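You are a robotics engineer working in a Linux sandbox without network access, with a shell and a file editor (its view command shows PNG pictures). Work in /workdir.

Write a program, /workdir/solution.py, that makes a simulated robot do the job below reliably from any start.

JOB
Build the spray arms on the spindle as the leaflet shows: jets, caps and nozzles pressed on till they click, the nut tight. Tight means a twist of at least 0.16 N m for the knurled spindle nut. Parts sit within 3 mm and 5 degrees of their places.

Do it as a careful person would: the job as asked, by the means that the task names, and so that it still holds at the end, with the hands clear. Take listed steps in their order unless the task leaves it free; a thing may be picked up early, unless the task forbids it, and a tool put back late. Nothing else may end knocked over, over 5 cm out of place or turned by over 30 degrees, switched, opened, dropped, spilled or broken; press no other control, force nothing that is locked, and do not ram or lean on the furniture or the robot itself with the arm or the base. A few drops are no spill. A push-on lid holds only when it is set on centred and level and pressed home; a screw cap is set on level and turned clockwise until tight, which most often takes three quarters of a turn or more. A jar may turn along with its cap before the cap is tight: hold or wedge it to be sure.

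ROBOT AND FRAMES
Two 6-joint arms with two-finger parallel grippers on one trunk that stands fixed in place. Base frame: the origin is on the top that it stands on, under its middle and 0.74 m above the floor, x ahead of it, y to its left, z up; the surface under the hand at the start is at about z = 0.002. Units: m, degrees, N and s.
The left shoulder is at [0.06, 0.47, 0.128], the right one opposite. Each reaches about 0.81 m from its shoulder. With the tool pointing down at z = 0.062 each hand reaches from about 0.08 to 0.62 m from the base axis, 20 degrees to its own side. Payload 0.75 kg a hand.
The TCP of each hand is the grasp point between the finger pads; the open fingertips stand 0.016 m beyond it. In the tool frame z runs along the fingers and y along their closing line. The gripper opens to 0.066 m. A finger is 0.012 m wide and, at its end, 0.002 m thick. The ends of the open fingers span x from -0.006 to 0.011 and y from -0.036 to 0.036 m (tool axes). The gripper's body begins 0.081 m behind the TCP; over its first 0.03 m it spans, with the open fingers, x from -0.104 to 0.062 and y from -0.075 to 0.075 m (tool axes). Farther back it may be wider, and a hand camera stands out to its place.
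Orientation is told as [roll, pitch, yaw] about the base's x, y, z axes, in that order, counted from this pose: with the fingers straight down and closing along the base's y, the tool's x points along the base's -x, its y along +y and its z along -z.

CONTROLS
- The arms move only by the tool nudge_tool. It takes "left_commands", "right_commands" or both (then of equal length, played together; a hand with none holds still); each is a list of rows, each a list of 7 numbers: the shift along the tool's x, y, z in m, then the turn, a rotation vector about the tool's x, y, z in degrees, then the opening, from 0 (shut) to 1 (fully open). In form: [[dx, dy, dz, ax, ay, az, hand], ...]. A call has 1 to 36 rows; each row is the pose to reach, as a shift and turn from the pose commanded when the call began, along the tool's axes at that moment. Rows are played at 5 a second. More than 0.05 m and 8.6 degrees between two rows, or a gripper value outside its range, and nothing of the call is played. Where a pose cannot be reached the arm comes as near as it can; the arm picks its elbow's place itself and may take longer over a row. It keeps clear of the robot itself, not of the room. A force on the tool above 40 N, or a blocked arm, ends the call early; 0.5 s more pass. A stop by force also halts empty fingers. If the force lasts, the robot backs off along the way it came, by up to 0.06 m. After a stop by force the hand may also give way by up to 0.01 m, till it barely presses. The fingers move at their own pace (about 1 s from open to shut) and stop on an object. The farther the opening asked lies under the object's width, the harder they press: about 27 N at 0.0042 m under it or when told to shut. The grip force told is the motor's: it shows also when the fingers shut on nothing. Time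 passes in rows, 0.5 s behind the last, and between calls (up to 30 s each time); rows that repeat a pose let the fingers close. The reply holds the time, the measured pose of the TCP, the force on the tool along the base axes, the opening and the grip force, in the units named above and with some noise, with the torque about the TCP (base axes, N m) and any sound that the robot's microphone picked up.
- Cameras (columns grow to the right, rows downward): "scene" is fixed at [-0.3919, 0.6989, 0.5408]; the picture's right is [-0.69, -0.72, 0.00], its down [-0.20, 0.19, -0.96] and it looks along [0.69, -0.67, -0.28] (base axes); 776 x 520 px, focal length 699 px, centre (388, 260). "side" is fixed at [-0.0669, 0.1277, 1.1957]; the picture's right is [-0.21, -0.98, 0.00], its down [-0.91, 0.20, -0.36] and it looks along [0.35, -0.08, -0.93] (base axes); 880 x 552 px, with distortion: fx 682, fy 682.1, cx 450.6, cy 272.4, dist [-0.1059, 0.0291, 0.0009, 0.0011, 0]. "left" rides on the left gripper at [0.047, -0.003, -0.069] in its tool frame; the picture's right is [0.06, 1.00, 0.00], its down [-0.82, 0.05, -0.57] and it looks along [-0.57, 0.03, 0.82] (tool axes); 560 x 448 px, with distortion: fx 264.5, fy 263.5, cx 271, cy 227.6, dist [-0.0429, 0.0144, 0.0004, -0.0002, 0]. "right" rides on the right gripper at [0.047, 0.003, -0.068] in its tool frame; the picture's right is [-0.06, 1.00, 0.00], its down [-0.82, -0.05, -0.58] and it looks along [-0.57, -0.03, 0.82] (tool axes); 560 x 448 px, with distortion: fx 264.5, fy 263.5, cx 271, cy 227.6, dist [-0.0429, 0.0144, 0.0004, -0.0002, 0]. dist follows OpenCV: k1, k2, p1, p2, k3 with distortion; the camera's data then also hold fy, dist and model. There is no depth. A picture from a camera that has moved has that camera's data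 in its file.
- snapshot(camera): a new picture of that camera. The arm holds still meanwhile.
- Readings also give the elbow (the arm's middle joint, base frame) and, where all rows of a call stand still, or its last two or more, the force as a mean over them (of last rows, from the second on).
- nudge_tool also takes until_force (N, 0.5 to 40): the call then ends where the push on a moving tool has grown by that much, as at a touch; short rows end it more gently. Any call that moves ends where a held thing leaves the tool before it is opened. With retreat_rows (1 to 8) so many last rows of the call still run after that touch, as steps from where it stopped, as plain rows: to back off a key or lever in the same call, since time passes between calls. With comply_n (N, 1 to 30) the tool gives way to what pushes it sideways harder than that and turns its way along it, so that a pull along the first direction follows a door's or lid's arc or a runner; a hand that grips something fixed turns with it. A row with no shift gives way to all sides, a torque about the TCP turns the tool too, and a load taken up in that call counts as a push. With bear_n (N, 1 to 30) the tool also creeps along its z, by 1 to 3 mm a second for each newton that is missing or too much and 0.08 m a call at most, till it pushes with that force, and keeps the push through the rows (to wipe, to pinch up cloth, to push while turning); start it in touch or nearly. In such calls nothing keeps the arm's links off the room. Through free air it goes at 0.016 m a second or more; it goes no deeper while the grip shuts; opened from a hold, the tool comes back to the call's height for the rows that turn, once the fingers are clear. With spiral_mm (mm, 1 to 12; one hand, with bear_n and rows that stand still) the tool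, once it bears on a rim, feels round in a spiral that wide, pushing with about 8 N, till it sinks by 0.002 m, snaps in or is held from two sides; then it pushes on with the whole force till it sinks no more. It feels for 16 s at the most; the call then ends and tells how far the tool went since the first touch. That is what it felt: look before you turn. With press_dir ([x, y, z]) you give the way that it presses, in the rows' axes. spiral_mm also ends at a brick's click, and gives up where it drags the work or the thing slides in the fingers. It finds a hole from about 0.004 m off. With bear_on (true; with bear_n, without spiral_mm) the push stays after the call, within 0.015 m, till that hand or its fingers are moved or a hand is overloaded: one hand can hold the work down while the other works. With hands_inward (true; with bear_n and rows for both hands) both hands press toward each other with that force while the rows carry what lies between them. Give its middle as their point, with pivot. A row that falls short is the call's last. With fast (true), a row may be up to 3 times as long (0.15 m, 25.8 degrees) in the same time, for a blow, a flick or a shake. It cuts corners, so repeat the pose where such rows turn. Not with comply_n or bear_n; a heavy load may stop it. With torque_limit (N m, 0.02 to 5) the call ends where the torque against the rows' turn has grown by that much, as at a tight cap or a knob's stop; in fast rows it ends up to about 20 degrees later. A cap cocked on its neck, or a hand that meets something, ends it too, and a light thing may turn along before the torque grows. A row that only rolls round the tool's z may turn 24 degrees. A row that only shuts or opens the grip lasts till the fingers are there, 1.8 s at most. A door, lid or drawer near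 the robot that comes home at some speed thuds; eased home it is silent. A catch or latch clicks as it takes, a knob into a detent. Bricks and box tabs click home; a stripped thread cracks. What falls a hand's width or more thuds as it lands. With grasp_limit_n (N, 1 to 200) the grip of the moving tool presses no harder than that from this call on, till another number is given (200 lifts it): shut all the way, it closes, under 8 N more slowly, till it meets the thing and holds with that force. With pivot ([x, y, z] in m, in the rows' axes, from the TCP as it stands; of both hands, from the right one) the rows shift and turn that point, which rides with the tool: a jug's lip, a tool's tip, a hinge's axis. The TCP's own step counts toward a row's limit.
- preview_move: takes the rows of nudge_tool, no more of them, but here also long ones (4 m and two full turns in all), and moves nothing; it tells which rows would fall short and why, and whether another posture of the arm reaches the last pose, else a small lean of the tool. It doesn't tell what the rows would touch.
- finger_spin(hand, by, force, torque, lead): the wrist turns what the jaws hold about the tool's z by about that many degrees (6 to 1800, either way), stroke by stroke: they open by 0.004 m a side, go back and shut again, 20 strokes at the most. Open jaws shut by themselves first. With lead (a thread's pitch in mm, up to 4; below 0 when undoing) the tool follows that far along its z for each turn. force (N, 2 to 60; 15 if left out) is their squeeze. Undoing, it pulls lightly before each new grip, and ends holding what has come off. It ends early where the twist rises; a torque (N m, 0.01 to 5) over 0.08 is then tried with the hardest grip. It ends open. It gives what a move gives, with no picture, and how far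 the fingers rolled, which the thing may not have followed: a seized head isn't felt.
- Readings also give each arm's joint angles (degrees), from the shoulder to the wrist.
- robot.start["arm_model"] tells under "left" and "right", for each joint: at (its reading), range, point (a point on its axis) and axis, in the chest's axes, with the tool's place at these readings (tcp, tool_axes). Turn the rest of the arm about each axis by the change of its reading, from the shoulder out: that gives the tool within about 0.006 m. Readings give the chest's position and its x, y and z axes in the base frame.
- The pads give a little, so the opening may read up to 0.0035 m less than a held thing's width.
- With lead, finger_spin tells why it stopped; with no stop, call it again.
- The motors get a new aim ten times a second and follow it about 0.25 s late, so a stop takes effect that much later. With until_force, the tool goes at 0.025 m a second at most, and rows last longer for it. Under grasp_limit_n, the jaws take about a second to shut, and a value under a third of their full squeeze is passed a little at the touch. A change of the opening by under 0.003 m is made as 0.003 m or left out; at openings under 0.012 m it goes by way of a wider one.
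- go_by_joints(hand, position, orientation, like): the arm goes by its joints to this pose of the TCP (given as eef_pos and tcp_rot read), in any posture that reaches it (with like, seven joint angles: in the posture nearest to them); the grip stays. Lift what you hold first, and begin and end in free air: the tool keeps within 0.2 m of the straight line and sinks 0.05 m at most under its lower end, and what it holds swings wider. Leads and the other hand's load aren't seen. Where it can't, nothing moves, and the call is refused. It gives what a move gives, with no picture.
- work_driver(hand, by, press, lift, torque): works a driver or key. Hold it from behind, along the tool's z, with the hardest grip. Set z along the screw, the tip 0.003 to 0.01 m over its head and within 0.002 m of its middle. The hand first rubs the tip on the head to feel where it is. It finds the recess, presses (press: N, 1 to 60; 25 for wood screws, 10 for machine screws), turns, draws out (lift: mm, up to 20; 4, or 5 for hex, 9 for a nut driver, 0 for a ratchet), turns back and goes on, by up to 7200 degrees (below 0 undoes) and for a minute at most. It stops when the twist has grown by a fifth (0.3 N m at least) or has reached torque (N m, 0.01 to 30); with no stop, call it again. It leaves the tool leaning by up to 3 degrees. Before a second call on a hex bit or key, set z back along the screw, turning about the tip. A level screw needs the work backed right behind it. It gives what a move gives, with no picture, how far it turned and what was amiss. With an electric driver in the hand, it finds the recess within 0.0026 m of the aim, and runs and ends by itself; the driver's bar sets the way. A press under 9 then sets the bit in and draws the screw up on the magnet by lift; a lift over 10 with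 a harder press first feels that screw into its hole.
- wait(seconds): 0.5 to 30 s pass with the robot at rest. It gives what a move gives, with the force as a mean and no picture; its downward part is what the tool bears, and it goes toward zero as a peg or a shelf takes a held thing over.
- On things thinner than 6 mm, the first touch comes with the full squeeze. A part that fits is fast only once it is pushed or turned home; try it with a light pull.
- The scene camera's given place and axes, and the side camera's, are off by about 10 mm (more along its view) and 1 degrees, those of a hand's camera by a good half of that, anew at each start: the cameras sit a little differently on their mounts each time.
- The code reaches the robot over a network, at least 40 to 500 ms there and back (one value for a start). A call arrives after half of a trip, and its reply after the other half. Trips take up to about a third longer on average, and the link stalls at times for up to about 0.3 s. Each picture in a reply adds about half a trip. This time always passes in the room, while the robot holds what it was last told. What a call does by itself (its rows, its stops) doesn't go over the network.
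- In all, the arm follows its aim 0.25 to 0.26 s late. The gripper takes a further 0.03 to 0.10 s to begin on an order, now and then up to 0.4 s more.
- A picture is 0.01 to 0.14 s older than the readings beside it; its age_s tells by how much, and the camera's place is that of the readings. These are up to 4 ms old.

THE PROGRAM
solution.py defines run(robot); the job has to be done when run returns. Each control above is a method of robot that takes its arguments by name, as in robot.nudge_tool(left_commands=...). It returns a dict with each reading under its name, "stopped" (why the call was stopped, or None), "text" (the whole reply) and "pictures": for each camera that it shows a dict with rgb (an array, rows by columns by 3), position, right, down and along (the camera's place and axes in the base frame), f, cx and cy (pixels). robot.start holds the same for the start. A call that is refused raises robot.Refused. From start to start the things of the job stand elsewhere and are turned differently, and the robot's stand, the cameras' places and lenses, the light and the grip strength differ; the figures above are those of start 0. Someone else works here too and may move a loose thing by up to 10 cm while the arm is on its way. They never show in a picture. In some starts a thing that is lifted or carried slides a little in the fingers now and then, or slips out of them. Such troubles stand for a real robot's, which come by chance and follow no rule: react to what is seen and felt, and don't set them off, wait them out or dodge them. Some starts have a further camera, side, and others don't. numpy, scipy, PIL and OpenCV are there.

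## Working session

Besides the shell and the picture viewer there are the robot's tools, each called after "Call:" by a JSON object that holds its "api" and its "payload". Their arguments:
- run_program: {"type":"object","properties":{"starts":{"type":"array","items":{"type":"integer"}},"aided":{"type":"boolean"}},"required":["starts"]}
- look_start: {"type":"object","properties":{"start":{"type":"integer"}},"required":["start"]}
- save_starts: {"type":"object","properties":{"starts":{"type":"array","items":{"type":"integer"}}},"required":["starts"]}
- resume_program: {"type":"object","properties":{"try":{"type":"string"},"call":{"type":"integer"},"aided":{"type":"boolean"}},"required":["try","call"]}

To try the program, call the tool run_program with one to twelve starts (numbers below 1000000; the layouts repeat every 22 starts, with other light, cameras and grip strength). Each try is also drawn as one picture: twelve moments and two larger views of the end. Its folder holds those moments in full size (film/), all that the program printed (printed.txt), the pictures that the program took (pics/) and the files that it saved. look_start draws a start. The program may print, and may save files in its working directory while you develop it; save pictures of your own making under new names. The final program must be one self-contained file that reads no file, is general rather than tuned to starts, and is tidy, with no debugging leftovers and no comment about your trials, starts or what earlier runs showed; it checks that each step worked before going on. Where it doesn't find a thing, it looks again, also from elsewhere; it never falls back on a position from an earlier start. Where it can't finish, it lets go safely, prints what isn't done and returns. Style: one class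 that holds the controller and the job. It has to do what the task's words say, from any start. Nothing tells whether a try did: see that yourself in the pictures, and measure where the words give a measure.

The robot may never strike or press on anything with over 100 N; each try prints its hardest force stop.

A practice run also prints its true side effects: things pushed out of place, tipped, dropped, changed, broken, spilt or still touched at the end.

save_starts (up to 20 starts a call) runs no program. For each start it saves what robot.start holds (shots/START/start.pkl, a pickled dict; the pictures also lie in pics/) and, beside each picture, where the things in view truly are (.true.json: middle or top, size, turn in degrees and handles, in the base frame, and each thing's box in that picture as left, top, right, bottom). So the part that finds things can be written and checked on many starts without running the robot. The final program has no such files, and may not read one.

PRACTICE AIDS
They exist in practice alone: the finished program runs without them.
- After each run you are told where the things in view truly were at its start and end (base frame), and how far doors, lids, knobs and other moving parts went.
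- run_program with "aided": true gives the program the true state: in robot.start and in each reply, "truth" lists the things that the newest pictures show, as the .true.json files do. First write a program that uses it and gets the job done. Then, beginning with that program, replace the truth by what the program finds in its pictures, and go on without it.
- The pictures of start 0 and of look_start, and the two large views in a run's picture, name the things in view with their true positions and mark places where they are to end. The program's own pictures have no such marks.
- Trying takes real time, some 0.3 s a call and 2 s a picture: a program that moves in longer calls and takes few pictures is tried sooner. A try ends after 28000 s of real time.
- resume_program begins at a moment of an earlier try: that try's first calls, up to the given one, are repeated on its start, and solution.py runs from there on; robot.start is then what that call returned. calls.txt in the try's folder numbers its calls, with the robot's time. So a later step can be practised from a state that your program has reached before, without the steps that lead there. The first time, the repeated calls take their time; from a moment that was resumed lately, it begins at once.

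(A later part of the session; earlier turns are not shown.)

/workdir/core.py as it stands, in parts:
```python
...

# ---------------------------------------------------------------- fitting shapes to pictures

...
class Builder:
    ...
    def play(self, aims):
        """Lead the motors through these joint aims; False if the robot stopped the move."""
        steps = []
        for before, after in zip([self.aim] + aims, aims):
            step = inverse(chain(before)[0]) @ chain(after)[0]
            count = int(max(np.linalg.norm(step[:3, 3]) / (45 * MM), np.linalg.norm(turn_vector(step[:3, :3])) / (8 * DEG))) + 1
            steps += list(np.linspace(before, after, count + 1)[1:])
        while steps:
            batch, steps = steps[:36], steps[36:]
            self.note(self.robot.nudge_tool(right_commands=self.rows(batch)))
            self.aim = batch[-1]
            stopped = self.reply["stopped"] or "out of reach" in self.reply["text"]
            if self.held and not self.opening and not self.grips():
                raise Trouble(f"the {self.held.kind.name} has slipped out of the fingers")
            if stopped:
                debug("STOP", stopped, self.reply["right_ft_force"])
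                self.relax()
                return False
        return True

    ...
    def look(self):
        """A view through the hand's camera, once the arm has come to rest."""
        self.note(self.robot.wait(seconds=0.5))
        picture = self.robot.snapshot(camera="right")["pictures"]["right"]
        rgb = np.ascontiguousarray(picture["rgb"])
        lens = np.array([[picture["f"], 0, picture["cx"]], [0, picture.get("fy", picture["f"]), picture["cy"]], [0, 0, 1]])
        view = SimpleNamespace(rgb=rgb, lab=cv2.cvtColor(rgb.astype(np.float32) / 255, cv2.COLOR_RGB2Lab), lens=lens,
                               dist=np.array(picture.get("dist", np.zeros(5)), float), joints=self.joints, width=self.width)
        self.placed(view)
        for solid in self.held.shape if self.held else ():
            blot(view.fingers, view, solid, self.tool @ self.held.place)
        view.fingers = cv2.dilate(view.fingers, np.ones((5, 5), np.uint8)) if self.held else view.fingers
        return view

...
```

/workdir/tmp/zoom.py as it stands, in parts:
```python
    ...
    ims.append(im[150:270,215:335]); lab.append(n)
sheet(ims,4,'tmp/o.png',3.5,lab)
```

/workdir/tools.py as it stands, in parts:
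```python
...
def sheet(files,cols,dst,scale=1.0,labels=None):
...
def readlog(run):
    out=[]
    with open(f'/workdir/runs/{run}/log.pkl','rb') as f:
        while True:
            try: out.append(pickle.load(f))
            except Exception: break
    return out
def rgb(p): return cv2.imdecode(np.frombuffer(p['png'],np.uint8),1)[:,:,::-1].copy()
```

Call:
{"api": "run_program", "payload": {"starts": [27,32,34,35,37,43,29,23,25,26]}}

```text
start 27: the program ran to its end; ended at 1485 s after 1144 calls; force stops 0; side effects: none; picture: runs/032_start27/film.png
truly, at the start (base frame, m): bearing ring middle [0.412, -0.058, 0.008], turned -174.0 degrees; wash arm middle [0.485, -0.062, 0.015], turned -90.0 degrees; spacer sleeve middle [0.312, -0.408, 0.013], turned -166.0 degrees; bearing ring middle [0.195, -0.177, 0.006], turned -116.0 degrees; rinse arm middle [0.482, -0.393, 0.017], turned -89.0 degrees; thrust washer middle [0.171, -0.3, 0.005], turned 18.0 degrees; drive jet middle [0.357, -0.069, 0.011], turned 16.0 degrees; wash jet middle [0.245, -0.292, 0.011], turned 70.0 degrees; wash jet middle [0.306, 0.029, 0.011], turned 93.0 degrees; wash jet middle [0.124, -0.025, 0.009], turned -122.0 degrees; wash jet middle [0.373, -0.006, 0.011], turned -141.0 degrees; drive jet middle [0.409, 0.033, 0.011], turned -176.0 degrees; flushing cap middle [0.255, -0.183, 0.01], turned 104.0 degrees; flushing cap middle [0.254, -0.367, 0.01], turned -158.0 degrees; rinse nozzle middle [0.202, -0.355, 0.009], turned 94.0 degrees; rinse nozzle middle [0.383, -0.119, 0.011], turned -93.0 degrees
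truly, at the end (base frame, m): bearing ring middle [0.342, -0.23, 0.108], turned -164.0 degrees; wash arm middle [0.342, -0.23, 0.067], turned 90.0 degrees; spacer sleeve middle [0.342, -0.23, 0.091], turned 178.0 degrees; bearing ring middle [0.342, -0.23, 0.048], turned -113.0 degrees; rinse arm middle [0.342, -0.23, 0.129], turned 0.0 degrees; thrust washer middle [0.342, -0.23, 0.148], turned 30.0 degrees; drive jet middle [0.341, -0.342, 0.081], turned -43.0 degrees; wash jet middle [0.343, -0.15, 0.081], turned 161.0 degrees; wash jet middle [0.341, -0.31, 0.081], turned -176.0 degrees; wash jet middle [0.342, -0.278, 0.081], turned -52.0 degrees; wash jet middle [0.342, -0.182, 0.081], turned 132.0 degrees; drive jet middle [0.343, -0.118, 0.081], turned 154.0 degrees; flushing cap middle [0.341, -0.376, 0.08], turned 104.0 degrees; flushing cap middle [0.343, -0.084, 0.08], turned -158.0 degrees; rinse nozzle middle [0.287, -0.23, 0.138], turned -158.0 degrees; rinse nozzle middle [0.242, -0.23, 0.137], turned -3.0 degrees
Trouble: the hand does not get to its place
Trouble: the rinse nozzle has shifted in the fingers
The spray arms are built.

start 32: the program ran to its end; ended at 1445 s after 1246 calls; force stops 1, the hardest at 40 N; side effects: none; picture: runs/032_start32/film.png
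truly, at the start (base frame, m): bearing ring middle [0.263, -0.276, 0.008], turned 25.0 degrees; wash arm middle [0.485, -0.062, 0.015], turned -90.0 degrees; spacer sleeve middle [0.398, -0.122, 0.013], turned 58.0 degrees; bearing ring middle [0.27, -0.352, 0.008], turned -86.0 degrees; rinse arm middle [0.462, -0.37, 0.017], turned 77.0 degrees; thrust washer middle [0.202, -0.093, 0.005], turned 63.0 degrees; drive jet middle [0.435, -0.184, 0.011], turned 119.0 degrees; wash jet middle [0.263, -0.008, 0.011], turned 0.0 degrees; wash jet middle [0.294, -0.126, 0.011], turned -173.0 degrees; wash jet middle [0.417, 0.123, 0.011], turned -10.0 degrees; wash jet middle [0.226, 0.074, 0.011], turned 141.0 degrees; drive jet middle [0.255, -0.087, 0.011], turned -8.0 degrees; flushing cap middle [0.413, 0.017, 0.01], turned -81.0 degrees; flushing cap middle [0.355, 0.033, 0.01], turned -57.0 degrees; rinse nozzle middle [0.161, -0.31, 0.009], turned 42.0 degrees; rinse nozzle middle [0.325, -0.037, 0.011], turned -92.0 degrees
truly, at the end (base frame, m): bearing ring middle [0.342, -0.23, 0.048], turned 27.0 degrees; wash arm middle [0.342, -0.23, 0.067], turned -89.0 degrees; spacer sleeve middle [0.342, -0.23, 0.091], turned -145.0 degrees; bearing ring middle [0.342, -0.23, 0.108], turned -84.0 degrees; rinse arm middle [0.342, -0.23, 0.129], turned -180.0 degrees; thrust washer middle [0.342, -0.23, 0.148], turned 60.0 degrees; drive jet middle [0.341, -0.118, 0.081], turned 119.0 degrees; wash jet middle [0.342, -0.278, 0.081], turned 91.0 degrees; wash jet middle [0.343, -0.31, 0.081], turned -82.0 degrees; wash jet middle [0.341, -0.182, 0.081], turned -130.0 degrees; wash jet middle [0.341, -0.15, 0.081], turned -128.0 degrees; drive jet middle [0.343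, -0.342, 0.081], turned -8.0 degrees; flushing cap middle [0.343, -0.376, 0.08], turned -108.0 degrees; flushing cap middle [0.34, -0.084, 0.08], turned -52.0 degrees; rinse nozzle middle [0.398, -0.23, 0.138], turned 129.0 degrees; rinse nozzle middle [0.242, -0.231, 0.137], turned -3.0 degrees
Trouble: the flushing cap has shifted in the fingers
Trouble: the flushing cap is no longer where it was
The spray arms are built.

start 34: the program ran to its end; ended at 1466 s after 1001 calls; force stops 0; side effects: none; picture: runs/032_start34/film.png
truly, at the start (base frame, m): bearing ring middle [0.429, -0.295, 0.008], turned -25.0 degrees; wash arm middle [0.484, -0.036, 0.015], turned -92.0 degrees; spacer sleeve middle [0.398, 0.033, 0.013], turned 80.0 degrees; bearing ring middle [0.147, -0.192, 0.006], turned -124.0 degrees; rinse arm middle [0.485, -0.38, 0.017], turned -90.0 degrees; thrust washer middle [0.237, -0.253, 0.007], turned -109.0 degrees; drive jet middle [0.392, -0.36, 0.011], turned -61.0 degrees; wash jet middle [0.293, -0.385, 0.011], turned -158.0 degrees; wash jet middle [0.259, -0.144, 0.011], turned -154.0 degrees; wash jet middle [0.385, 0.132, 0.011], turned 75.0 degrees; wash jet middle [0.264, 0.014, 0.011], turned 163.0 degrees; drive jet middle [0.424, -0.128, 0.011], turned 155.0 degrees; flushing cap middle [0.424, 0.091, 0.01], turned -21.0 degrees; flushing cap middle [0.211, -0.132, 0.008], turned -11.0 degrees; rinse nozzle middle [0.122, -0.275, 0.009], turned 125.0 degrees; rinse nozzle middle [0.36, -0.437, 0.011], turned 81.0 degrees
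truly, at the end (base frame, m): bearing ring middle [0.341, -0.23, 0.108], turned -29.0 degrees; wash arm middle [0.342, -0.23, 0.067], turned -90.0 degrees; spacer sleeve middle [0.342, -0.23, 0.091], turned 78.0 degrees; bearing ring middle [0.342, -0.23, 0.048], turned -116.0 degrees; rinse arm middle [0.342, -0.23, 0.129], turned 180.0 degrees; thrust washer middle [0.342, -0.23, 0.148], turned -92.0 degrees; drive jet middle [0.342, -0.342, 0.081], turned -64.0 degrees; wash jet middle [0.342, -0.31, 0.081], turned -70.0 degrees; wash jet middle [0.342, -0.182, 0.081], turned 115.0 degrees; wash jet middle [0.342, -0.278, 0.081], turned 74.0 degrees; wash jet middle [0.342, -0.15, 0.081], turned -108.0 degrees; drive jet middle [0.342, -0.118, 0.081], turned 156.0 degrees; flushing cap middle [0.342, -0.084, 0.08], turned -51.0 degrees; flushing cap middle [0.342, -0.376, 0.08], turned -12.0 degrees; rinse nozzle middle [0.442, -0.231, 0.138], turned -154.0 degrees; rinse nozzle middle [0.242, -0.23, 0.137], turned 92.0 degrees
The spray arms are built.

start 35: the program ran to its end; ended at 2065 s after 1470 calls; force stops 0; side effects: none; picture: runs/032_start35/film.png
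truly, at the start (base frame, m): bearing ring middle [0.171, -0.217, 0.006], turned 33.0 degrees; wash arm middle [0.485, -0.062, 0.015], turned -90.0 degrees; spacer sleeve middle [0.253, -0.072, 0.013], turned -59.0 degrees; bearing ring middle [0.309, -0.493, 0.008], turned -128.0 degrees; rinse arm middle [0.462, -0.366, 0.017], turned 73.0 degrees; thrust washer middle [0.351, -0.436, 0.007], turned -10.0 degrees; drive jet middle [0.092, -0.316, 0.009], turned 132.0 degrees; wash jet middle [0.305, 0.049, 0.011], turned 90.0 degrees; wash jet middle [0.436, 0.055, 0.011], turned 131.0 degrees; wash jet middle [0.247, -0.35, 0.011], turned 132.0 degrees; wash jet middle [0.287, -0.339, 0.011], turned -134.0 degrees; drive jet middle [0.312, -0.059, 0.011], turned -118.0 degrees; flushing cap middle [0.425, -0.207, 0.01], turned 177.0 degrees; flushing cap middle [0.421, 0.006, 0.01], turned -163.0 degrees; rinse nozzle middle [0.24, -0.245, 0.011], turned -118.0 degrees; rinse nozzle middle [0.378, -0.533, 0.011], turned 173.0 degrees
truly, at the end (base frame, m): bearing ring middle [0.342, -0.23, 0.048], turned 28.0 degrees; wash arm middle [0.485, -0.09, 0.023], turned -84.0 degrees; spacer sleeve middle [0.253, -0.072, 0.013], turned -59.0 degrees; bearing ring middle [0.309, -0.493, 0.008], turned -128.0 degrees; rinse arm middle [0.462, -0.366, 0.017], turned 73.0 degrees; thrust washer middle [0.351, -0.436, 0.007], turned -10.0 degrees; drive jet middle [0.092, -0.316, 0.009], turned 132.0 degrees; wash jet middle [0.305, 0.049, 0.011], turned 90.0 degrees; wash jet middle [0.484, 0.124, 0.01], turned 157.0 degrees; wash jet middle [0.247, -0.35, 0.011], turned 132.0 degrees; wash jet middle [0.287, -0.339, 0.011], turned -134.0 degrees; drive jet middle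 [0.248, -0.132, 0.011], turned -99.0 degrees; flushing cap middle [0.425, -0.207, 0.01], turned 177.0 degrees; flushing cap middle [0.413, 0.004, 0.01], turned -161.0 degrees; rinse nozzle middle [0.404, -0.422, 0.011], turned -98.0 degrees; rinse nozzle middle [0.378, -0.533, 0.011], turned 173.0 degrees
Trouble: the bearing ring is no longer where it was
Trouble: the wash arm has slipped out of the fingers
Trouble: no wash arm is to be seen
Trouble: no wash arm is to be seen
Trouble: no wash arm is to be seen
Trouble: no wash arm is to be seen
Trouble: no wash arm is to be seen
Trouble: no wash arm is to be seen
Trouble: no wash arm is to be seen
Not done: put a wash arm on the spindle; press a flushing cap onto the wash arm; press a flushing cap onto the wash arm; press a drive jet onto the wash arm; press a drive jet onto the wash arm; press a wash jet onto the wash arm; press a wash jet onto the wash arm; press a wash jet onto the wash arm; press a wash jet onto the wash arm; put a spacer sleeve on the spindle; put a bearing ring on the spindle; put a rinse arm on the spindle; press a rinse nozzle onto the rinse arm; press a rinse nozzle onto the rinse arm; press a rinse nozzle onto the rinse arm; press a rinse nozzle onto the rinse arm; put a thrust washer on the spindle; screw the nut tight; line up the wash arm; line up the rinse arm

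start 37: the program ran to its end; ended at 1483 s after 1114 calls; force stops 0; side effects: none; picture: runs/032_start37/film.png
truly, at the start (base frame, m): bearing ring middle [0.426, -0.249, 0.008], turned -159.0 degrees; wash arm middle [0.486, -0.032, 0.015], turned -90.0 degrees; spacer sleeve middle [0.235, -0.053, 0.013], turned 1.0 degrees; bearing ring middle [0.334, -0.497, 0.008], turned 61.0 degrees; rinse arm middle [0.485, -0.38, 0.017], turned -90.0 degrees; thrust washer middle [0.551, -0.506, 0.007], turned -16.0 degrees; drive jet middle [0.188, -0.109, 0.009], turned 117.0 degrees; wash jet middle [0.248, -0.19, 0.011], turned 39.0 degrees; wash jet middle [0.265, -0.14, 0.011], turned 146.0 degrees; wash jet middle [0.06, -0.16, 0.009], turned -154.0 degrees; wash jet middle [0.195, -0.275, 0.009], turned 75.0 degrees; drive jet middle [0.273, -0.374, 0.011], turned -155.0 degrees; flushing cap middle [0.298, 0.054, 0.01], turned -35.0 degrees; flushing cap middle [0.418, 0.036, 0.01], turned 126.0 degrees; rinse nozzle middle [0.433, -0.5, 0.011], turned -67.0 degrees; rinse nozzle middle [0.284, -0.422, 0.011], turned 54.0 degrees
truly, at the end (base frame, m): bearing ring middle [0.342, -0.23, 0.048], turned -164.0 degrees; wash arm middle [0.342, -0.23, 0.067], turned -91.0 degrees; spacer sleeve middle [0.342, -0.23, 0.091], turned 1.0 degrees; bearing ring middle [0.342, -0.23, 0.108], turned 58.0 degrees; rinse arm middle [0.342, -0.23, 0.129], turned -179.0 degrees; thrust washer middle [0.342, -0.23, 0.148], turned 54.0 degrees; drive jet middle [0.341, -0.342, 0.081], turned 115.0 degrees; wash jet middle [0.342, -0.182, 0.081], turned -53.0 degrees; wash jet middle [0.341, -0.31, 0.081], turned -125.0 degrees; wash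 jet middle [0.343, -0.15, 0.081], turned -66.0 degrees; wash jet middle [0.341, -0.278, 0.081], turned 165.0 degrees; drive jet middle [0.343, -0.118, 0.081], turned -157.0 degrees; flushing cap middle [0.34, -0.376, 0.08], turned -36.0 degrees; flushing cap middle [0.343, -0.084, 0.08], turned 104.0 degrees; rinse nozzle middle [0.287, -0.232, 0.138], turned 22.0 degrees; rinse nozzle middle [0.397, -0.229, 0.137], turned 142.0 degrees
Trouble: the rinse nozzle has shifted in the fingers
The spray arms are built.

start 43: the program ran to its end; ended at 1480 s after 1089 calls; force stops 0; side effects: none; picture: runs/032_start43/film.png
truly, at the start (base frame, m): bearing ring middle [0.231, -0.157, 0.008], turned 163.0 degrees; wash arm middle [0.485, -0.062, 0.015], turned -90.0 degrees; spacer sleeve middle [0.153, -0.375, 0.011], turned -102.0 degrees; bearing ring middle [0.203, -0.455, 0.006], turned -74.0 degrees; rinse arm middle [0.48, -0.367, 0.017], turned -93.0 degrees; thrust washer middle [0.42, -0.433, 0.007], turned -36.0 degrees; drive jet middle [0.243, -0.26, 0.011], turned 88.0 degrees; wash jet middle [0.22, -0.071, 0.01], turned -66.0 degrees; wash jet middle [0.379, -0.295, 0.011], turned -40.0 degrees; wash jet middle [0.427, -0.226, 0.011], turned 11.0 degrees; wash jet middle [0.352, 0.085, 0.011], turned -163.0 degrees; drive jet middle [0.413, -0.334, 0.011], turned -119.0 degrees; flushing cap middle [0.3, 0.095, 0.01], turned -107.0 degrees; flushing cap middle [0.42, -0.142, 0.01], turned -161.0 degrees; rinse nozzle middle [0.563, -0.536, 0.011], turned -176.0 degrees; rinse nozzle middle [0.365, -0.024, 0.011], turned -43.0 degrees
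truly, at the end (base frame, m): bearing ring middle [0.342, -0.23, 0.108], turned 163.0 degrees; wash arm middle [0.342, -0.23, 0.067], turned -90.0 degrees; spacer sleeve middle [0.342, -0.23, 0.091], turned -150.0 degrees; bearing ring middle [0.342, -0.23, 0.048], turned -70.0 degrees; rinse arm middle [0.342, -0.23, 0.129], turned -180.0 degrees; thrust washer middle [0.342, -0.23, 0.148], turned -38.0 degrees; drive jet middle [0.342, -0.342, 0.081], turned 98.0 degrees; wash jet middle [0.342, -0.278, 0.081], turned -67.0 degrees; wash jet middle [0.342, -0.31, 0.081], turned 130.0 degrees; wash jet middle [0.342, -0.182, 0.081], turned -49.0 degrees; wash jet middle [0.342, -0.15, 0.081], turned -131.0 degrees; drive jet middle [0.342, -0.118, 0.081], turned -89.0 degrees; flushing cap middle [0.342, -0.084, 0.08], turned -48.0 degrees; flushing cap middle [0.342, -0.376, 0.08], turned -161.0 degrees; rinse nozzle middle [0.242, -0.23, 0.138], turned -81.0 degrees; rinse nozzle middle [0.397, -0.23, 0.138], turned 16.0 degrees
The spray arms are built.

start 29: the program ran to its end; ended at 1158 s after 931 calls; force stops 0; side effects: none; picture: runs/032_start29/film.png
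truly, at the start (base frame, m): bearing ring middle [0.162, -0.082, 0.006], turned -81.0 degrees; wash arm middle [0.485, -0.062, 0.015], turned -90.0 degrees; spacer sleeve middle [0.217, -0.04, 0.012], turned 171.0 degrees; bearing ring middle [0.42, -0.196, 0.008], turned -16.0 degrees; rinse arm middle [0.485, -0.38, 0.017], turned -90.0 degrees; thrust washer middle [0.326, -0.449, 0.007], turned 35.0 degrees; drive jet middle [0.379, 0.101, 0.011], turned -18.0 degrees; wash jet middle [0.098, -0.062, 0.009], turned -106.0 degrees; wash jet middle [0.408, -0.125, 0.011], turned 87.0 degrees; wash jet middle [0.41, -0.344, 0.011], turned 46.0 degrees; wash jet middle [0.386, -0.054, 0.011], turned -129.0 degrees; drive jet middle [0.228, -0.246, 0.011], turned 106.0 degrees; flushing cap middle [0.269, -0.336, 0.01], turned -32.0 degrees; flushing cap middle [0.219, -0.164, 0.01], turned 59.0 degrees; rinse nozzle middle [0.32, -0.498, 0.011], turned -60.0 degrees; rinse nozzle middle [0.397, -0.534, 0.011], turned -127.0 degrees
truly, at the end (base frame, m): bearing ring middle [0.342, -0.23, 0.048], turned -75.0 degrees; wash arm middle [0.342, -0.23, 0.067], turned -89.0 degrees; spacer sleeve middle [0.342, -0.23, 0.091], turned 174.0 degrees; bearing ring middle [0.342, -0.23, 0.108], turned -5.0 degrees; rinse arm middle [0.342, -0.23, 0.129], turned -179.0 degrees; thrust washer middle [0.341, -0.23, 0.148], turned -3.0 degrees; drive jet middle [0.343, -0.342, 0.081], turned -70.0 degrees; wash jet middle [0.343, -0.278, 0.081], turned -15.0 degrees; wash jet middle [0.342, -0.182, 0.081], turned -52.0 degrees; wash jet middle [0.341, -0.15, 0.081], turned -173.0 degrees; wash jet middle [0.343, -0.31, 0.081], turned -38.0 degrees; drive jet middle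 [0.341, -0.118, 0.081], turned 127.0 degrees; flushing cap middle [0.341, -0.084, 0.08], turned -31.0 degrees; flushing cap middle [0.344, -0.376, 0.08], turned 59.0 degrees; rinse nozzle middle [0.287, -0.231, 0.138], turned 27.0 degrees; rinse nozzle middle [0.242, -0.231, 0.138], turned -33.0 degrees
The spray arms are built.

start 23: the program ran to its end; ended at 1676 s after 1058 calls; force stops 0; side effects: none; picture: runs/032_start23/film.png
truly, at the start (base frame, m): bearing ring middle [0.397, -0.41, 0.008], turned 86.0 degrees; wash arm middle [0.477, -0.085, 0.015], turned -92.0 degrees; spacer sleeve middle [0.246, -0.282, 0.013], turned -122.0 degrees; bearing ring middle [0.282, -0.079, 0.008], turned 144.0 degrees; rinse arm middle [0.493, -0.382, 0.017], turned -88.0 degrees; thrust washer middle [0.41, -0.154, 0.007], turned 167.0 degrees; drive jet middle [0.348, 0.074, 0.011], turned -144.0 degrees; wash jet middle [0.436, -0.361, 0.011], turned 95.0 degrees; wash jet middle [0.152, -0.023, 0.009], turned -154.0 degrees; wash jet middle [0.172, -0.074, 0.009], turned 131.0 degrees; wash jet middle [0.372, 0.009, 0.011], turned 54.0 degrees; drive jet middle [0.216, -0.027, 0.009], turned -68.0 degrees; flushing cap middle [0.29, 0.015, 0.01], turned -127.0 degrees; flushing cap middle [0.283, -0.147, 0.01], turned -49.0 degrees; rinse nozzle middle [0.177, -0.223, 0.009], turned 62.0 degrees; rinse nozzle middle [0.279, -0.366, 0.011], turned -127.0 degrees
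truly, at the end (base frame, m): bearing ring middle [0.342, -0.23, 0.108], turned 74.0 degrees; wash arm middle [0.342, -0.23, 0.067], turned -90.0 degrees; spacer sleeve middle [0.342, -0.23, 0.091], turned -124.0 degrees; bearing ring middle [0.342, -0.23, 0.048], turned 144.0 degrees; rinse arm middle [0.342, -0.23, 0.129], turned 180.0 degrees; thrust washer middle [0.342, -0.23, 0.148], turned 170.0 degrees; drive jet middle [0.342, -0.118, 0.081], turned -171.0 degrees; wash jet middle [0.342, -0.182, 0.081], turned 6.0 degrees; wash jet middle [0.343, -0.31, 0.081], turned -64.0 degrees; wash jet middle [0.343, -0.278, 0.081], turned -138.0 degrees; wash jet middle [0.342, -0.15, 0.081], turned 147.0 degrees; drive jet middle [0.343, -0.342, 0.081], turned -67.0 degrees; flushing cap middle [0.341, -0.084, 0.08], turned -126.0 degrees; flushing cap middle [0.343, -0.376, 0.08], turned -47.0 degrees; rinse nozzle middle [0.442, -0.23, 0.138], turned 153.0 degrees; rinse nozzle middle [0.397, -0.23, 0.138], turned -37.0 degrees
Trouble: the fingers missed the wash arm
Trouble: the flushing cap has shifted in the fingers
Trouble: the spacer sleeve is no longer where it was
The spray arms are built.

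start 25: the program ran to its end; ended at 1552 s after 1163 calls; force stops 0; side effects: none; picture: runs/032_start25/film.png
truly, at the start (base frame, m): bearing ring middle [0.251, -0.091, 0.008], turned -68.0 degrees; wash arm middle [0.485, -0.062, 0.015], turned -90.0 degrees; spacer sleeve middle [0.221, -0.3, 0.013], turned -148.0 degrees; bearing ring middle [0.275, -0.513, 0.008], turned -12.0 degrees; rinse arm middle [0.484, -0.358, 0.017], turned -91.0 degrees; thrust washer middle [0.37, -0.383, 0.007], turned -107.0 degrees; drive jet middle [0.175, -0.193, 0.009], turned -67.0 degrees; wash jet middle [0.251, -0.018, 0.011], turned -3.0 degrees; wash jet middle [0.171, -0.067, 0.009], turned 170.0 degrees; wash jet middle [0.217, -0.031, 0.01], turned -93.0 degrees; wash jet middle [0.393, -0.086, 0.011], turned 59.0 degrees; drive jet middle [0.22, -0.25, 0.01], turned -15.0 degrees; flushing cap middle [0.39, 0.008, 0.01], turned 25.0 degrees; flushing cap middle [0.264, -0.203, 0.01], turned 80.0 degrees; rinse nozzle middle [0.147, -0.303, 0.009], turned 23.0 degrees; rinse nozzle middle [0.425, -0.122, 0.011], turned -20.0 degrees
truly, at the end (base frame, m): bearing ring middle [0.342, -0.23, 0.048], turned -73.0 degrees; wash arm middle [0.342, -0.23, 0.067], turned -90.0 degrees; spacer sleeve middle [0.342, -0.23, 0.091], turned 3.0 degrees; bearing ring middle [0.342, -0.23, 0.108], turned -12.0 degrees; rinse arm middle [0.342, -0.23, 0.129], turned -180.0 degrees; thrust washer middle [0.342, -0.23, 0.148], turned -87.0 degrees; drive jet middle [0.342, -0.118, 0.081], turned -67.0 degrees; wash jet middle [0.342, -0.278, 0.081], turned 71.0 degrees; wash jet middle [0.342, -0.182, 0.081], turned 87.0 degrees; wash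 jet middle [0.342, -0.15, 0.081], turned -3.0 degrees; wash jet middle [0.342, -0.31, 0.081], turned 150.0 degrees; drive jet middle [0.342, -0.342, 0.081], turned -15.0 degrees; flushing cap middle [0.342, -0.084, 0.08], turned 45.0 degrees; flushing cap middle [0.342, -0.376, 0.08], turned 71.0 degrees; rinse nozzle middle [0.397, -0.23, 0.138], turned 110.0 degrees; rinse nozzle middle [0.287, -0.23, 0.137], turned 76.0 degrees
Trouble: the hand does not get to its place
Trouble: the wash jet is no longer where it was
Trouble: the rinse nozzle has shifted in the fingers
The spray arms are built.

start 26: the program ran to its end; ended at 1272 s after 990 calls; force stops 0; side effects: none; picture: runs/032_start26/film.png
truly, at the start (base frame, m): bearing ring middle [0.126, -0.287, 0.006], turned 23.0 degrees; wash arm middle [0.467, -0.063, 0.015], turned -91.0 degrees; spacer sleeve middle [0.256, -0.318, 0.013], turned -124.0 degrees; bearing ring middle [0.149, -0.231, 0.006], turned -170.0 degrees; rinse arm middle [0.471, -0.423, 0.017], turned -82.0 degrees; thrust washer middle [0.354, -0.505, 0.007], turned -124.0 degrees; drive jet middle [0.347, -0.02, 0.011], turned 126.0 degrees; wash jet middle [0.413, -0.245, 0.011], turned -58.0 degrees; wash jet middle [0.216, -0.13, 0.009], turned 117.0 degrees; wash jet middle [0.277, -0.392, 0.011], turned 73.0 degrees; wash jet middle [0.228, -0.018, 0.011], turned -116.0 degrees; drive jet middle [0.384, -0.335, 0.011], turned -146.0 degrees; flushing cap middle [0.183, 0.074, 0.008], turned 85.0 degrees; flushing cap middle [0.412, -0.008, 0.01], turned 11.0 degrees; rinse nozzle middle [0.298, -0.102, 0.011], turned 14.0 degrees; rinse nozzle middle [0.359, -0.405, 0.011], turned 60.0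 degrees
truly, at the end (base frame, m): bearing ring middle [0.342, -0.23, 0.048], turned 9.0 degrees; wash arm middle [0.342, -0.23, 0.067], turned -89.0 degrees; spacer sleeve middle [0.342, -0.23, 0.091], turned -125.0 degrees; bearing ring middle [0.342, -0.23, 0.108], turned 175.0 degrees; rinse arm middle [0.342, -0.23, 0.129], turned 0.0 degrees; thrust washer middle [0.341, -0.23, 0.148], turned -112.0 degrees; drive jet middle [0.341, -0.118, 0.081], turned 127.0 degrees; wash jet middle [0.343, -0.31, 0.081], turned 16.0 degrees; wash jet middle [0.341, -0.15, 0.081], turned -153.0 degrees; wash jet middle [0.343, -0.278, 0.081], turned 165.0 degrees; wash jet middle [0.342, -0.182, 0.081], turned 155.0 degrees; drive jet middle [0.343, -0.342, 0.081], turned -146.0 degrees; flushing cap middle [0.344, -0.376, 0.08], turned 86.0 degrees; flushing cap middle [0.341, -0.084, 0.08], turned 31.0 degrees; rinse nozzle middle [0.242, -0.231, 0.137], turned 108.0 degrees; rinse nozzle middle [0.442, -0.23, 0.137], turned -165.0 degrees
Trouble: the hand does not get to its place
The spray arms are built.
```

```bash
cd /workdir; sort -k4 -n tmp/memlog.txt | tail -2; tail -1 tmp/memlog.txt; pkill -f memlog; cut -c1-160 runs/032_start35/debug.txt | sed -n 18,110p
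```

```text
00:26:06 Mem: 3984 2275 1472 13 482 1709 0.32 0.29 0.39 5/178 10339
00:04:25 Mem: 3984 2297 1344 13 576 1687 4.39 1.18 0.41 13/179 9555
00:44:28 Mem: 3984 380 3408 13 444 3604 0.00 0.09 0.19 1/128 11235
80 found rinse nozzle 0.96 (220.7 -310.8 -1.6 yaw -0.0 tilt 0.2)
80 found rinse nozzle 0.93 (383.2 -542.4 -0.2 yaw -0.0 tilt 1.0)
80 stand (353.8 -238.0 0.0 yaw -1.2 tilt 0.0) [0.00 0.26 -0.38 -3.65 -2.02 3.65] [53.95 5.75 -63.96] []
80 pick drive jet (327.5 -65.6 0.9 yaw 0.0 tilt 0.7) -20.00 0.00 32.80
84   seen 0.92 (327.5 -65.7 1.6 yaw -0.0 tilt 0.1)
87   seen 0.96 (327.0 -65.5 2.0 yaw -0.0 tilt 0.2)
94   seen 0.96 (327.3 -65.5 1.2 yaw -0.0 tilt 0.1)
94   at grip [-1.00 0.65 0.84]
97   gripped 0.91 [2.84 0.33 24.30] [-0.56 0.09 -57.29] [-0.45 -0.37 -0.23]
100   held 0.97 [2.90 0.35 24.27] [-0.74 0.13 -57.29] 15.60
100 set down (262.0 -136.0 0.5 yaw -0.0 tilt 0.1) (264.6 -136.4 24.8 yaw -0.0 tilt 179.3)
107   left 0.93 (261.9 -137.1 1.0 yaw -0.1 tilt 0.2)
107 pick rinse nozzle (251.7 -251.2 -0.4 yaw 0.0 tilt 0.3) -20.00 0.00 30.00
110   seen 0.94 (251.9 -250.6 -0.1 yaw -0.0 tilt 1.0)
113   seen 0.89 (251.9 -250.2 0.7 yaw 0.0 tilt 0.7)
116   seen 0.96 (251.4 -249.8 1.5 yaw 0.0 tilt 0.0)
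116   at grip [0.00 -0.68 -0.15]
119   gripped 0.98 [4.43 0.45 19.71] [-0.32 -0.00 -57.29] [0.16 -0.25 0.06]
122   held 0.96 [4.42 0.46 19.71] [-0.34 0.02 -57.29] 13.30
122 set down (412.0 -430.0 0.5 yaw -0.0 tilt 0.0) (416.3 -430.5 20.2 yaw -0.0 tilt 179.7)
129   left 0.93 (412.3 -430.6 0.1 yaw -0.0 tilt 0.5)
129 pick bearing ring (182.7 -221.6 -2.5 yaw 0.0 tilt 0.7) 0.00 0.00 49.80
132   seen 0.00 (176.7 -229.6 -2.5 yaw 0.0 tilt 0.7)
132 TROUBLE the bearing ring is no longer where it was
156 found bearing ring 0.86 (128.6 -202.5 -1.6 yaw 0.0 tilt 1.4)
156 pick bearing ring (128.6 -202.5 -1.6 yaw 0.0 tilt 1.4) 0.00 0.00 49.80
160   seen 0.95 (128.6 -201.6 -1.1 yaw 0.0 tilt 0.4)
163   seen 0.92 (128.6 -201.5 -0.7 yaw 0.0 tilt 0.5)
167   seen 0.90 (128.6 -201.4 -0.8 yaw 0.0 tilt 0.3)
167   at grip [0.40 0.01 -1.10]
170   gripped 0.96 [4.39 0.42 18.88] [-0.22 0.03 -57.30] [0.10 -0.28 0.09]
173   held 0.96 [4.35 0.43 18.99] [-0.34 0.00 -57.29] 32.00
176   held 0.88 [4.40 0.46 18.85] [-0.27 -0.07 -57.30] 32.00
181   held 0.94 [4.37 0.45 18.82] [-0.14 -0.07 -57.30] 32.00
183   down [-0.27 -1.66 -0.47] [1.20 0.60 4.70]
184   down [-0.02 0.50 -1.37] [1.00 0.50 3.60]
185   down [-0.65 0.33 -0.01] [1.00 1.10 4.50]
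189   on spindle 0.81 [0.22 0.02 0.34] -1.21
189 pick wash arm (500.0 -73.0 0.1 yaw -1.3 tilt 0.2) -1.29 10.00 59.60
192   seen 0.73 (500.3 -72.7 0.2 yaw -1.2 tilt 0.1)
195   seen 0.63 (500.2 -72.8 0.2 yaw -1.3 tilt 0.1)
203   seen 0.67 (500.1 -72.7 0.3 yaw -1.2 tilt 0.2)
203   at grip [0.29 0.17 0.04]
206   gripped 0.64 [8.50 0.39 36.83] [-9.87 0.05 -56.44] [-0.12 -0.31 -0.32]
209   held 0.59 [8.46 0.35 36.83] [-9.83 0.09 -56.45] 43.20
210 TROUBLE the wash arm has slipped out of the fingers
390 TROUBLE no wash arm is to be seen
570 TROUBLE no wash arm is to be seen
750 TROUBLE no wash arm is to be seen
930 TROUBLE no wash arm is to be seen
1110 TROUBLE no wash arm is to be seen
1290 TROUBLE no wash arm is to be seen
1470 TROUBLE no wash arm is to be seen
```

View /workdir/runs/032_start35/film.png

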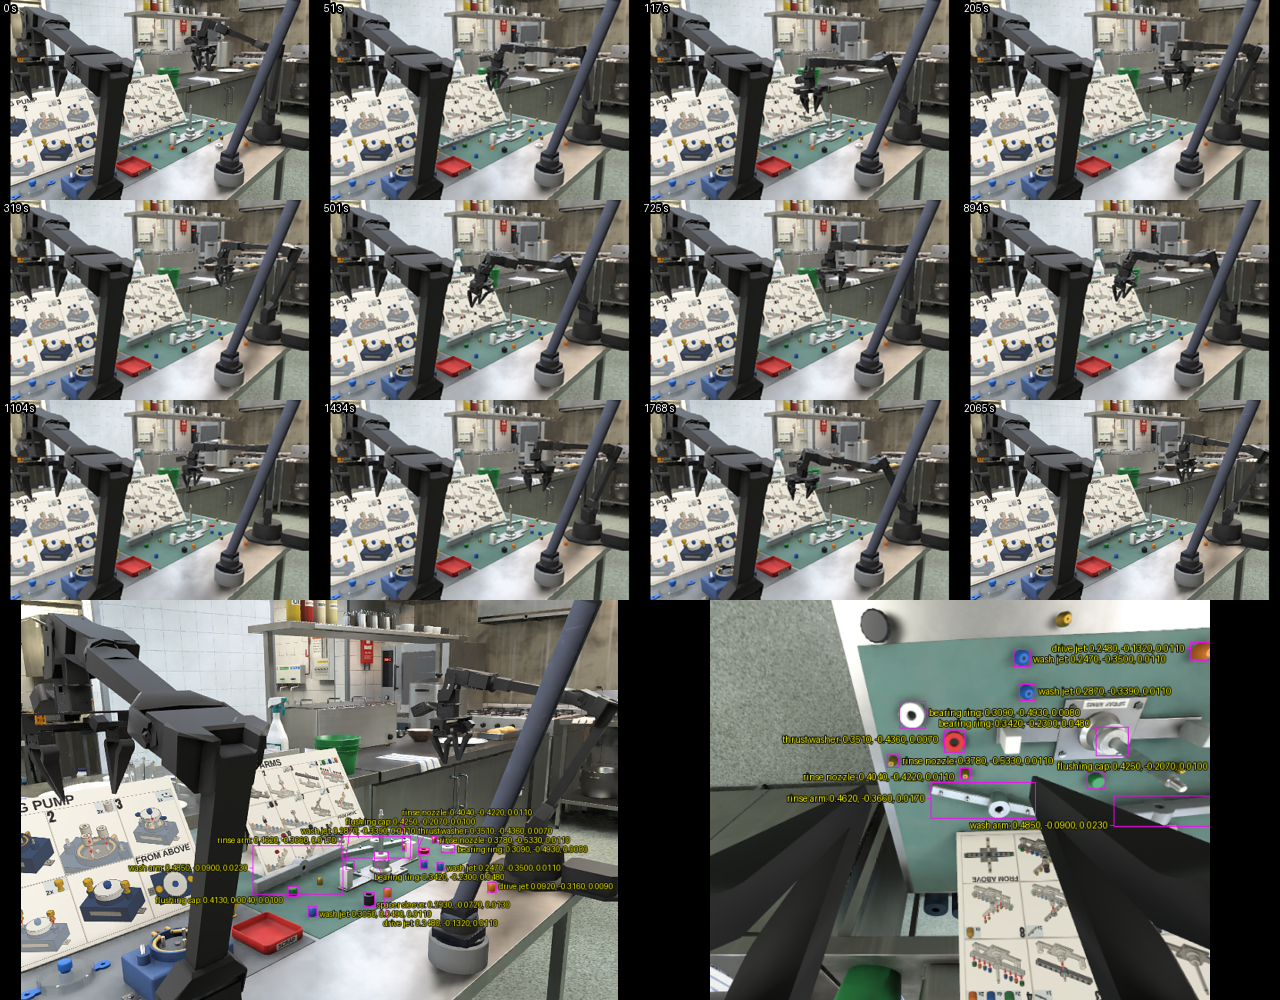

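```bash
cd /workdir; python - <<'E'
from tools import *
L=readlog('032_start35')
for n in range(207,214):
    print(n,L[n][1],len(L[n][2].get('right_commands',[])),L[n][3].get('text','')[:700].replace('\n',' | '))
print(np.round(L[210][2]['right_commands'],3))
pics=[n for n,name,kw,r in L if name=='snapshot' and 205<n<300]
print(pics)
sheet([rgb(L[n][3]['pictures']['right'])[:,:,::-1] for n in pics[:9]],3,'tmp/o.png',1,pics[:9])
E
```

```text
207 wait 0 clock: 272.0 | left_eef_pos: [0.3015, 0.47, 0.344] | left_tcp_rot: [0.2, 0.5, 0.1] | left_ft_force: [0.3, -0.4, -0.1] | left_mean force: [-0.04, -0.18, -0.16] | left_torque: [-0.02, -0.01, -0.01] | left_gripper_width: 0.066 | left_gripper_force: 0.0 | left_joint angles: [0.1, -17.8, 0.0, 85.9, -0.2, 112.5, 0.1] | left_elbow: [0.025, 0.4699, 0.4319] | right_eef_pos: [0.4891, -0.0689, 0.0751] | right_tcp_rot: [0.9, -6.2, 1.6] | right_ft_force: [2.4, 2.1, -6.7] | right_mean force: [1.77, 1.79, -7.27] | right_torque: [0.11, -0.29, 0.0] | right_gripper_width: 0.0432 | right_gripper_force: 32.0 | right_joint angles: [44.2, 50.5, 0.0, 39.4, -3.5, 85.0, 42.7] | right_elbow: [0.2529, -0.282, 0.2731] | chest position: [0.0, 0.0, 0.1282] | c
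208 snapshot 0 taken
209 nudge_tool 19 clock: 274.7 | left_eef_pos: [0.3015, 0.47, 0.344] | left_tcp_rot: [0.2, 0.5, 0.1] | left_ft_force: [0.8, 0.3, -0.7] | left_torque: [0.03, 0.01, 0.01] | left_gripper_width: 0.066 | left_gripper_force: 0.1 | left_joint angles: [0.1, -17.8, 0.0, 85.9, -0.2, 112.5, 0.1] | left_elbow: [0.025, 0.4699, 0.4319] | right_eef_pos: [0.458, -0.0979, 0.2082] | right_tcp_rot: [0.8, -6.4, 2.5] | right_ft_force: [7.8, 7.6, 6.2] | right_torque: [-0.26, 0.21, -0.02] | right_gripper_width: 0.0 | right_gripper_force: 22.6 | right_joint angles: [44.4, 40.5, 0.0, 32.3, -3.8, 102.0, 40.9] | right_elbow: [0.231, -0.302, 0.3179] | right joints allow a turn about the tool's z of: [130.0, -210.0] | chest position: [0.0, 0.0, 0.1282] | chest axes: [[1.0, 0
210 go_by_joints 0 clock: 275.5 | left_eef_pos: [0.3015, 0.47, 0.344] | left_tcp_rot: [0.2, 0.5, 0.1] | left_ft_force: [-0.1, -0.3, 0.3] | left_torque: [-0.01, 0.0, 0.0] | left_gripper_width: 0.066 | left_gripper_force: 0.0 | left_joint angles: [0.1, -17.8, 0.0, 85.9, -0.2, 112.5, 0.1] | left_elbow: [0.025, 0.4699, 0.4319] | right_eef_pos: [0.4588, -0.0975, 0.2073] | right_tcp_rot: [0.9, -6.5, 2.5] | right_ft_force: [12.3, 12.5, 6.2] | right_torque: [-0.21, 0.19, -0.01] | right_gripper_width: 0.0 | right_gripper_force: 23.1 | right_joint angles: [44.4, 40.4, 0.0, 32.5, -3.7, 101.6, 40.9] | right_elbow: [0.231, -0.302, 0.3179] | chest position: [0.0, 0.0, 0.1282] | chest axes: [[1.0, 0.0, 0.0], [0.0, 1.0, 0.0], [0.0, 0.0, 1.0]]
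211 nudge_tool 1 clock: 276.5 | left_eef_pos: [0.3015, 0.47, 0.344] | left_tcp_rot: [0.2, 0.5, 0.1] | left_ft_force: [-0.1, 0.8, -0.8] | left_mean force: [-0.05, -0.13, 0.03] | left_torque: [-0.02, 0.03, 0.02] | left_gripper_width: 0.066 | left_gripper_force: 0.1 | left_joint angles: [0.1, -17.8, 0.0, 85.9, -0.2, 112.5, 0.1] | left_elbow: [0.025, 0.4699, 0.4319] | right_eef_pos: [0.458, -0.0979, 0.2074] | right_tcp_rot: [0.7, -6.4, 2.5] | right_ft_force: [0.3, -0.7, -2.0] | right_mean force: [1.49, 1.44, -0.72] | right_torque: [0.07, -0.14, 0.0] | right_gripper_width: 0.0099 | right_gripper_force: 0.1 | right_joint angles: [44.4, 40.5, 0.0, 32.4, -3.8, 101.9, 40.9] | right_elbow: [0.231, -0.302, 0.3179] | right joints allow a turn about the tool
212 nudge_tool 4 clock: 277.9 | left_eef_pos: [0.3015, 0.4699, 0.344] | left_tcp_rot: [0.2, 0.5, 0.1] | left_ft_force: [0.4, -0.8, -0.5] | left_torque: [0.02, -0.01, 0.01] | left_gripper_width: 0.066 | left_gripper_force: 0.0 | left_joint angles: [0.1, -17.8, 0.0, 85.9, -0.2, 112.5, 0.1] | left_elbow: [0.025, 0.4699, 0.4319] | right_eef_pos: [0.4508, -0.1065, 0.2359] | right_tcp_rot: [0.5, -6.5, 2.9] | right_ft_force: [-13.2, -13.4, -8.1] | right_torque: [0.14, -0.24, -0.01] | right_gripper_width: 0.0099 | right_gripper_force: 0.1 | right_joint angles: [44.4, 39.9, 0.0, 27.6, -4.1, 107.3, 40.0] | right_elbow: [0.23, -0.3031, 0.3199] | right joints allow a turn about the tool's z of: [130.0, -210.0] | chest position: [0.0, 0.0, 0.1282] | chest ax
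213 nudge_tool 10 clock: 280.7 | left_eef_pos: [0.3015, 0.4699, 0.344] | left_tcp_rot: [0.2, 0.5, 0.1] | left_ft_force: [0.3, -0.4, 0.0] | left_torque: [0.0, 0.0, -0.03] | left_gripper_width: 0.066 | left_gripper_force: 0.0 | left_joint angles: [0.1, -17.8, 0.0, 85.9, -0.2, 112.5, 0.1] | left_elbow: [0.025, 0.4699, 0.4319] | right_eef_pos: [0.4176, -0.2141, 0.2479] | right_tcp_rot: [2.2, -8.7, 13.5] | right_ft_force: [12.2, 8.7, 6.4] | right_torque: [-0.26, 0.2, -0.02] | right_gripper_width: 0.0656 | right_gripper_force: 0.1 | right_joint angles: [36.3, 10.0, 0.0, 73.9, -1.4, 87.3, 22.5] | right_elbow: [0.149, -0.405, 0.4129] | right joints allow a turn about the tool's z of: [150.0, -190.0] | chest position: [0.0, 0.0, 0.1282] | chest axes: [[1.Traceback (most recent call last):
  File "<stdin>", line 5, in <module>
KeyError: 'right_commands'
```

```bash
cd /workdir; python - <<'E'
from tools import *
L=readlog('032_start35')
print(L[209][3]['text'][-600:], L[209][3]['stopped'])
print(np.round(L[209][2]['right_commands'],3))
pics=[n for n,name,kw,r in L if name=='snapshot' and 205<n<330]
print(pics)
sheet([rgb(L[n][3]['pictures']['right'])[:,:,::-1] for n in pics[:9]],3,'tmp/o.png',1,pics[:9])
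E
```

```text
elbow: [0.025, 0.4699, 0.4319]
right_eef_pos: [0.458, -0.0979, 0.2082]
right_tcp_rot: [0.8, -6.4, 2.5]
right_ft_force: [7.8, 7.6, 6.2]
right_torque: [-0.26, 0.21, -0.02]
right_gripper_width: 0.0
right_gripper_force: 22.6
right_joint angles: [44.4, 40.5, 0.0, 32.3, -3.8, 102.0, 40.9]
right_elbow: [0.231, -0.302, 0.3179]
right joints allow a turn about the tool's z of: [130.0, -210.0]
chest position: [0.0, 0.0, 0.1282]
chest axes: [[1.0, 0.0, 0.0], [0.0, 1.0, 0.0], [0.0, 0.0, 1.0]]
heard: thud
stopped in row 7 (right hand): the held thing left the tool; the commanded pose is now the measured one stopped in row 7 (right hand): the held thing left the tool; the commanded pose is now the measured one
[[ 0.005 -0.006 -0.013  1.062  0.504 -0.18   0.   ]
 [ 0.008 -0.01  -0.033  1.185  0.426 -0.34   0.   ]
 [ 0.008 -0.012 -0.062  0.618 -0.274 -0.455  0.   ]
 [ 0.012 -0.017 -0.088  0.643 -0.264 -0.653  0.   ]
 [ 0.015 -0.021 -0.112  0.655 -0.253 -0.864  0.   ]
 [ 0.017 -0.025 -0.132  0.668 -0.253 -1.066  0.   ]
 [ 0.02  -0.027 -0.131  1.98   1.186 -1.385  0.   ]
 [ 0.027 -0.038 -0.146  0.67   0.41  -0.55   0.   ]
 [ 0.035 -0.047 -0.146  0.717  0.476 -0.376  0.   ]
 [ 0.045 -0.057 -0.147  0.769  0.538 -0.233  0.   ]
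 [ 0.055 -0.068 -0.148  0.823  0.602 -0.11   0.   ]
 [ 0.066 -0.08  -0.149  0.874  0.671 -0.033  0.   ]
 [ 0.077 -0.093 -0.15   0.917  0.746 -0.261  0.   ]
 [ 0.088 -0.106 -0.151  0.951  0.821 -0.186  0.   ]
 [ 0.099 -0.118 -0.152  0.973  0.896 -0.125  0.   ]
 [ 0.109 -0.129 -0.153  0.984  0.968 -0.077  0.   ]
 [ 0.118 -0.139 -0.154  0.986  1.036 -0.038  0.   ]
 [ 0.126 -0.149 -0.155  0.982  1.099 -0.006  0.   ]
 [ 0.134 -0.157 -0.156  0.971  1.16   0.021  0.   ]]
[208, 215, 218, 221, 224, 227, 230, 233, 236, 239, 242, 245, 248, 251, 254, 257, 260, 263, 266, 269, 272, 275, 278, 281, 284, 287, 290, 293, 296, 299, 302, 305, 308, 311, 314, 317, 320, 323, 326, 329]
```

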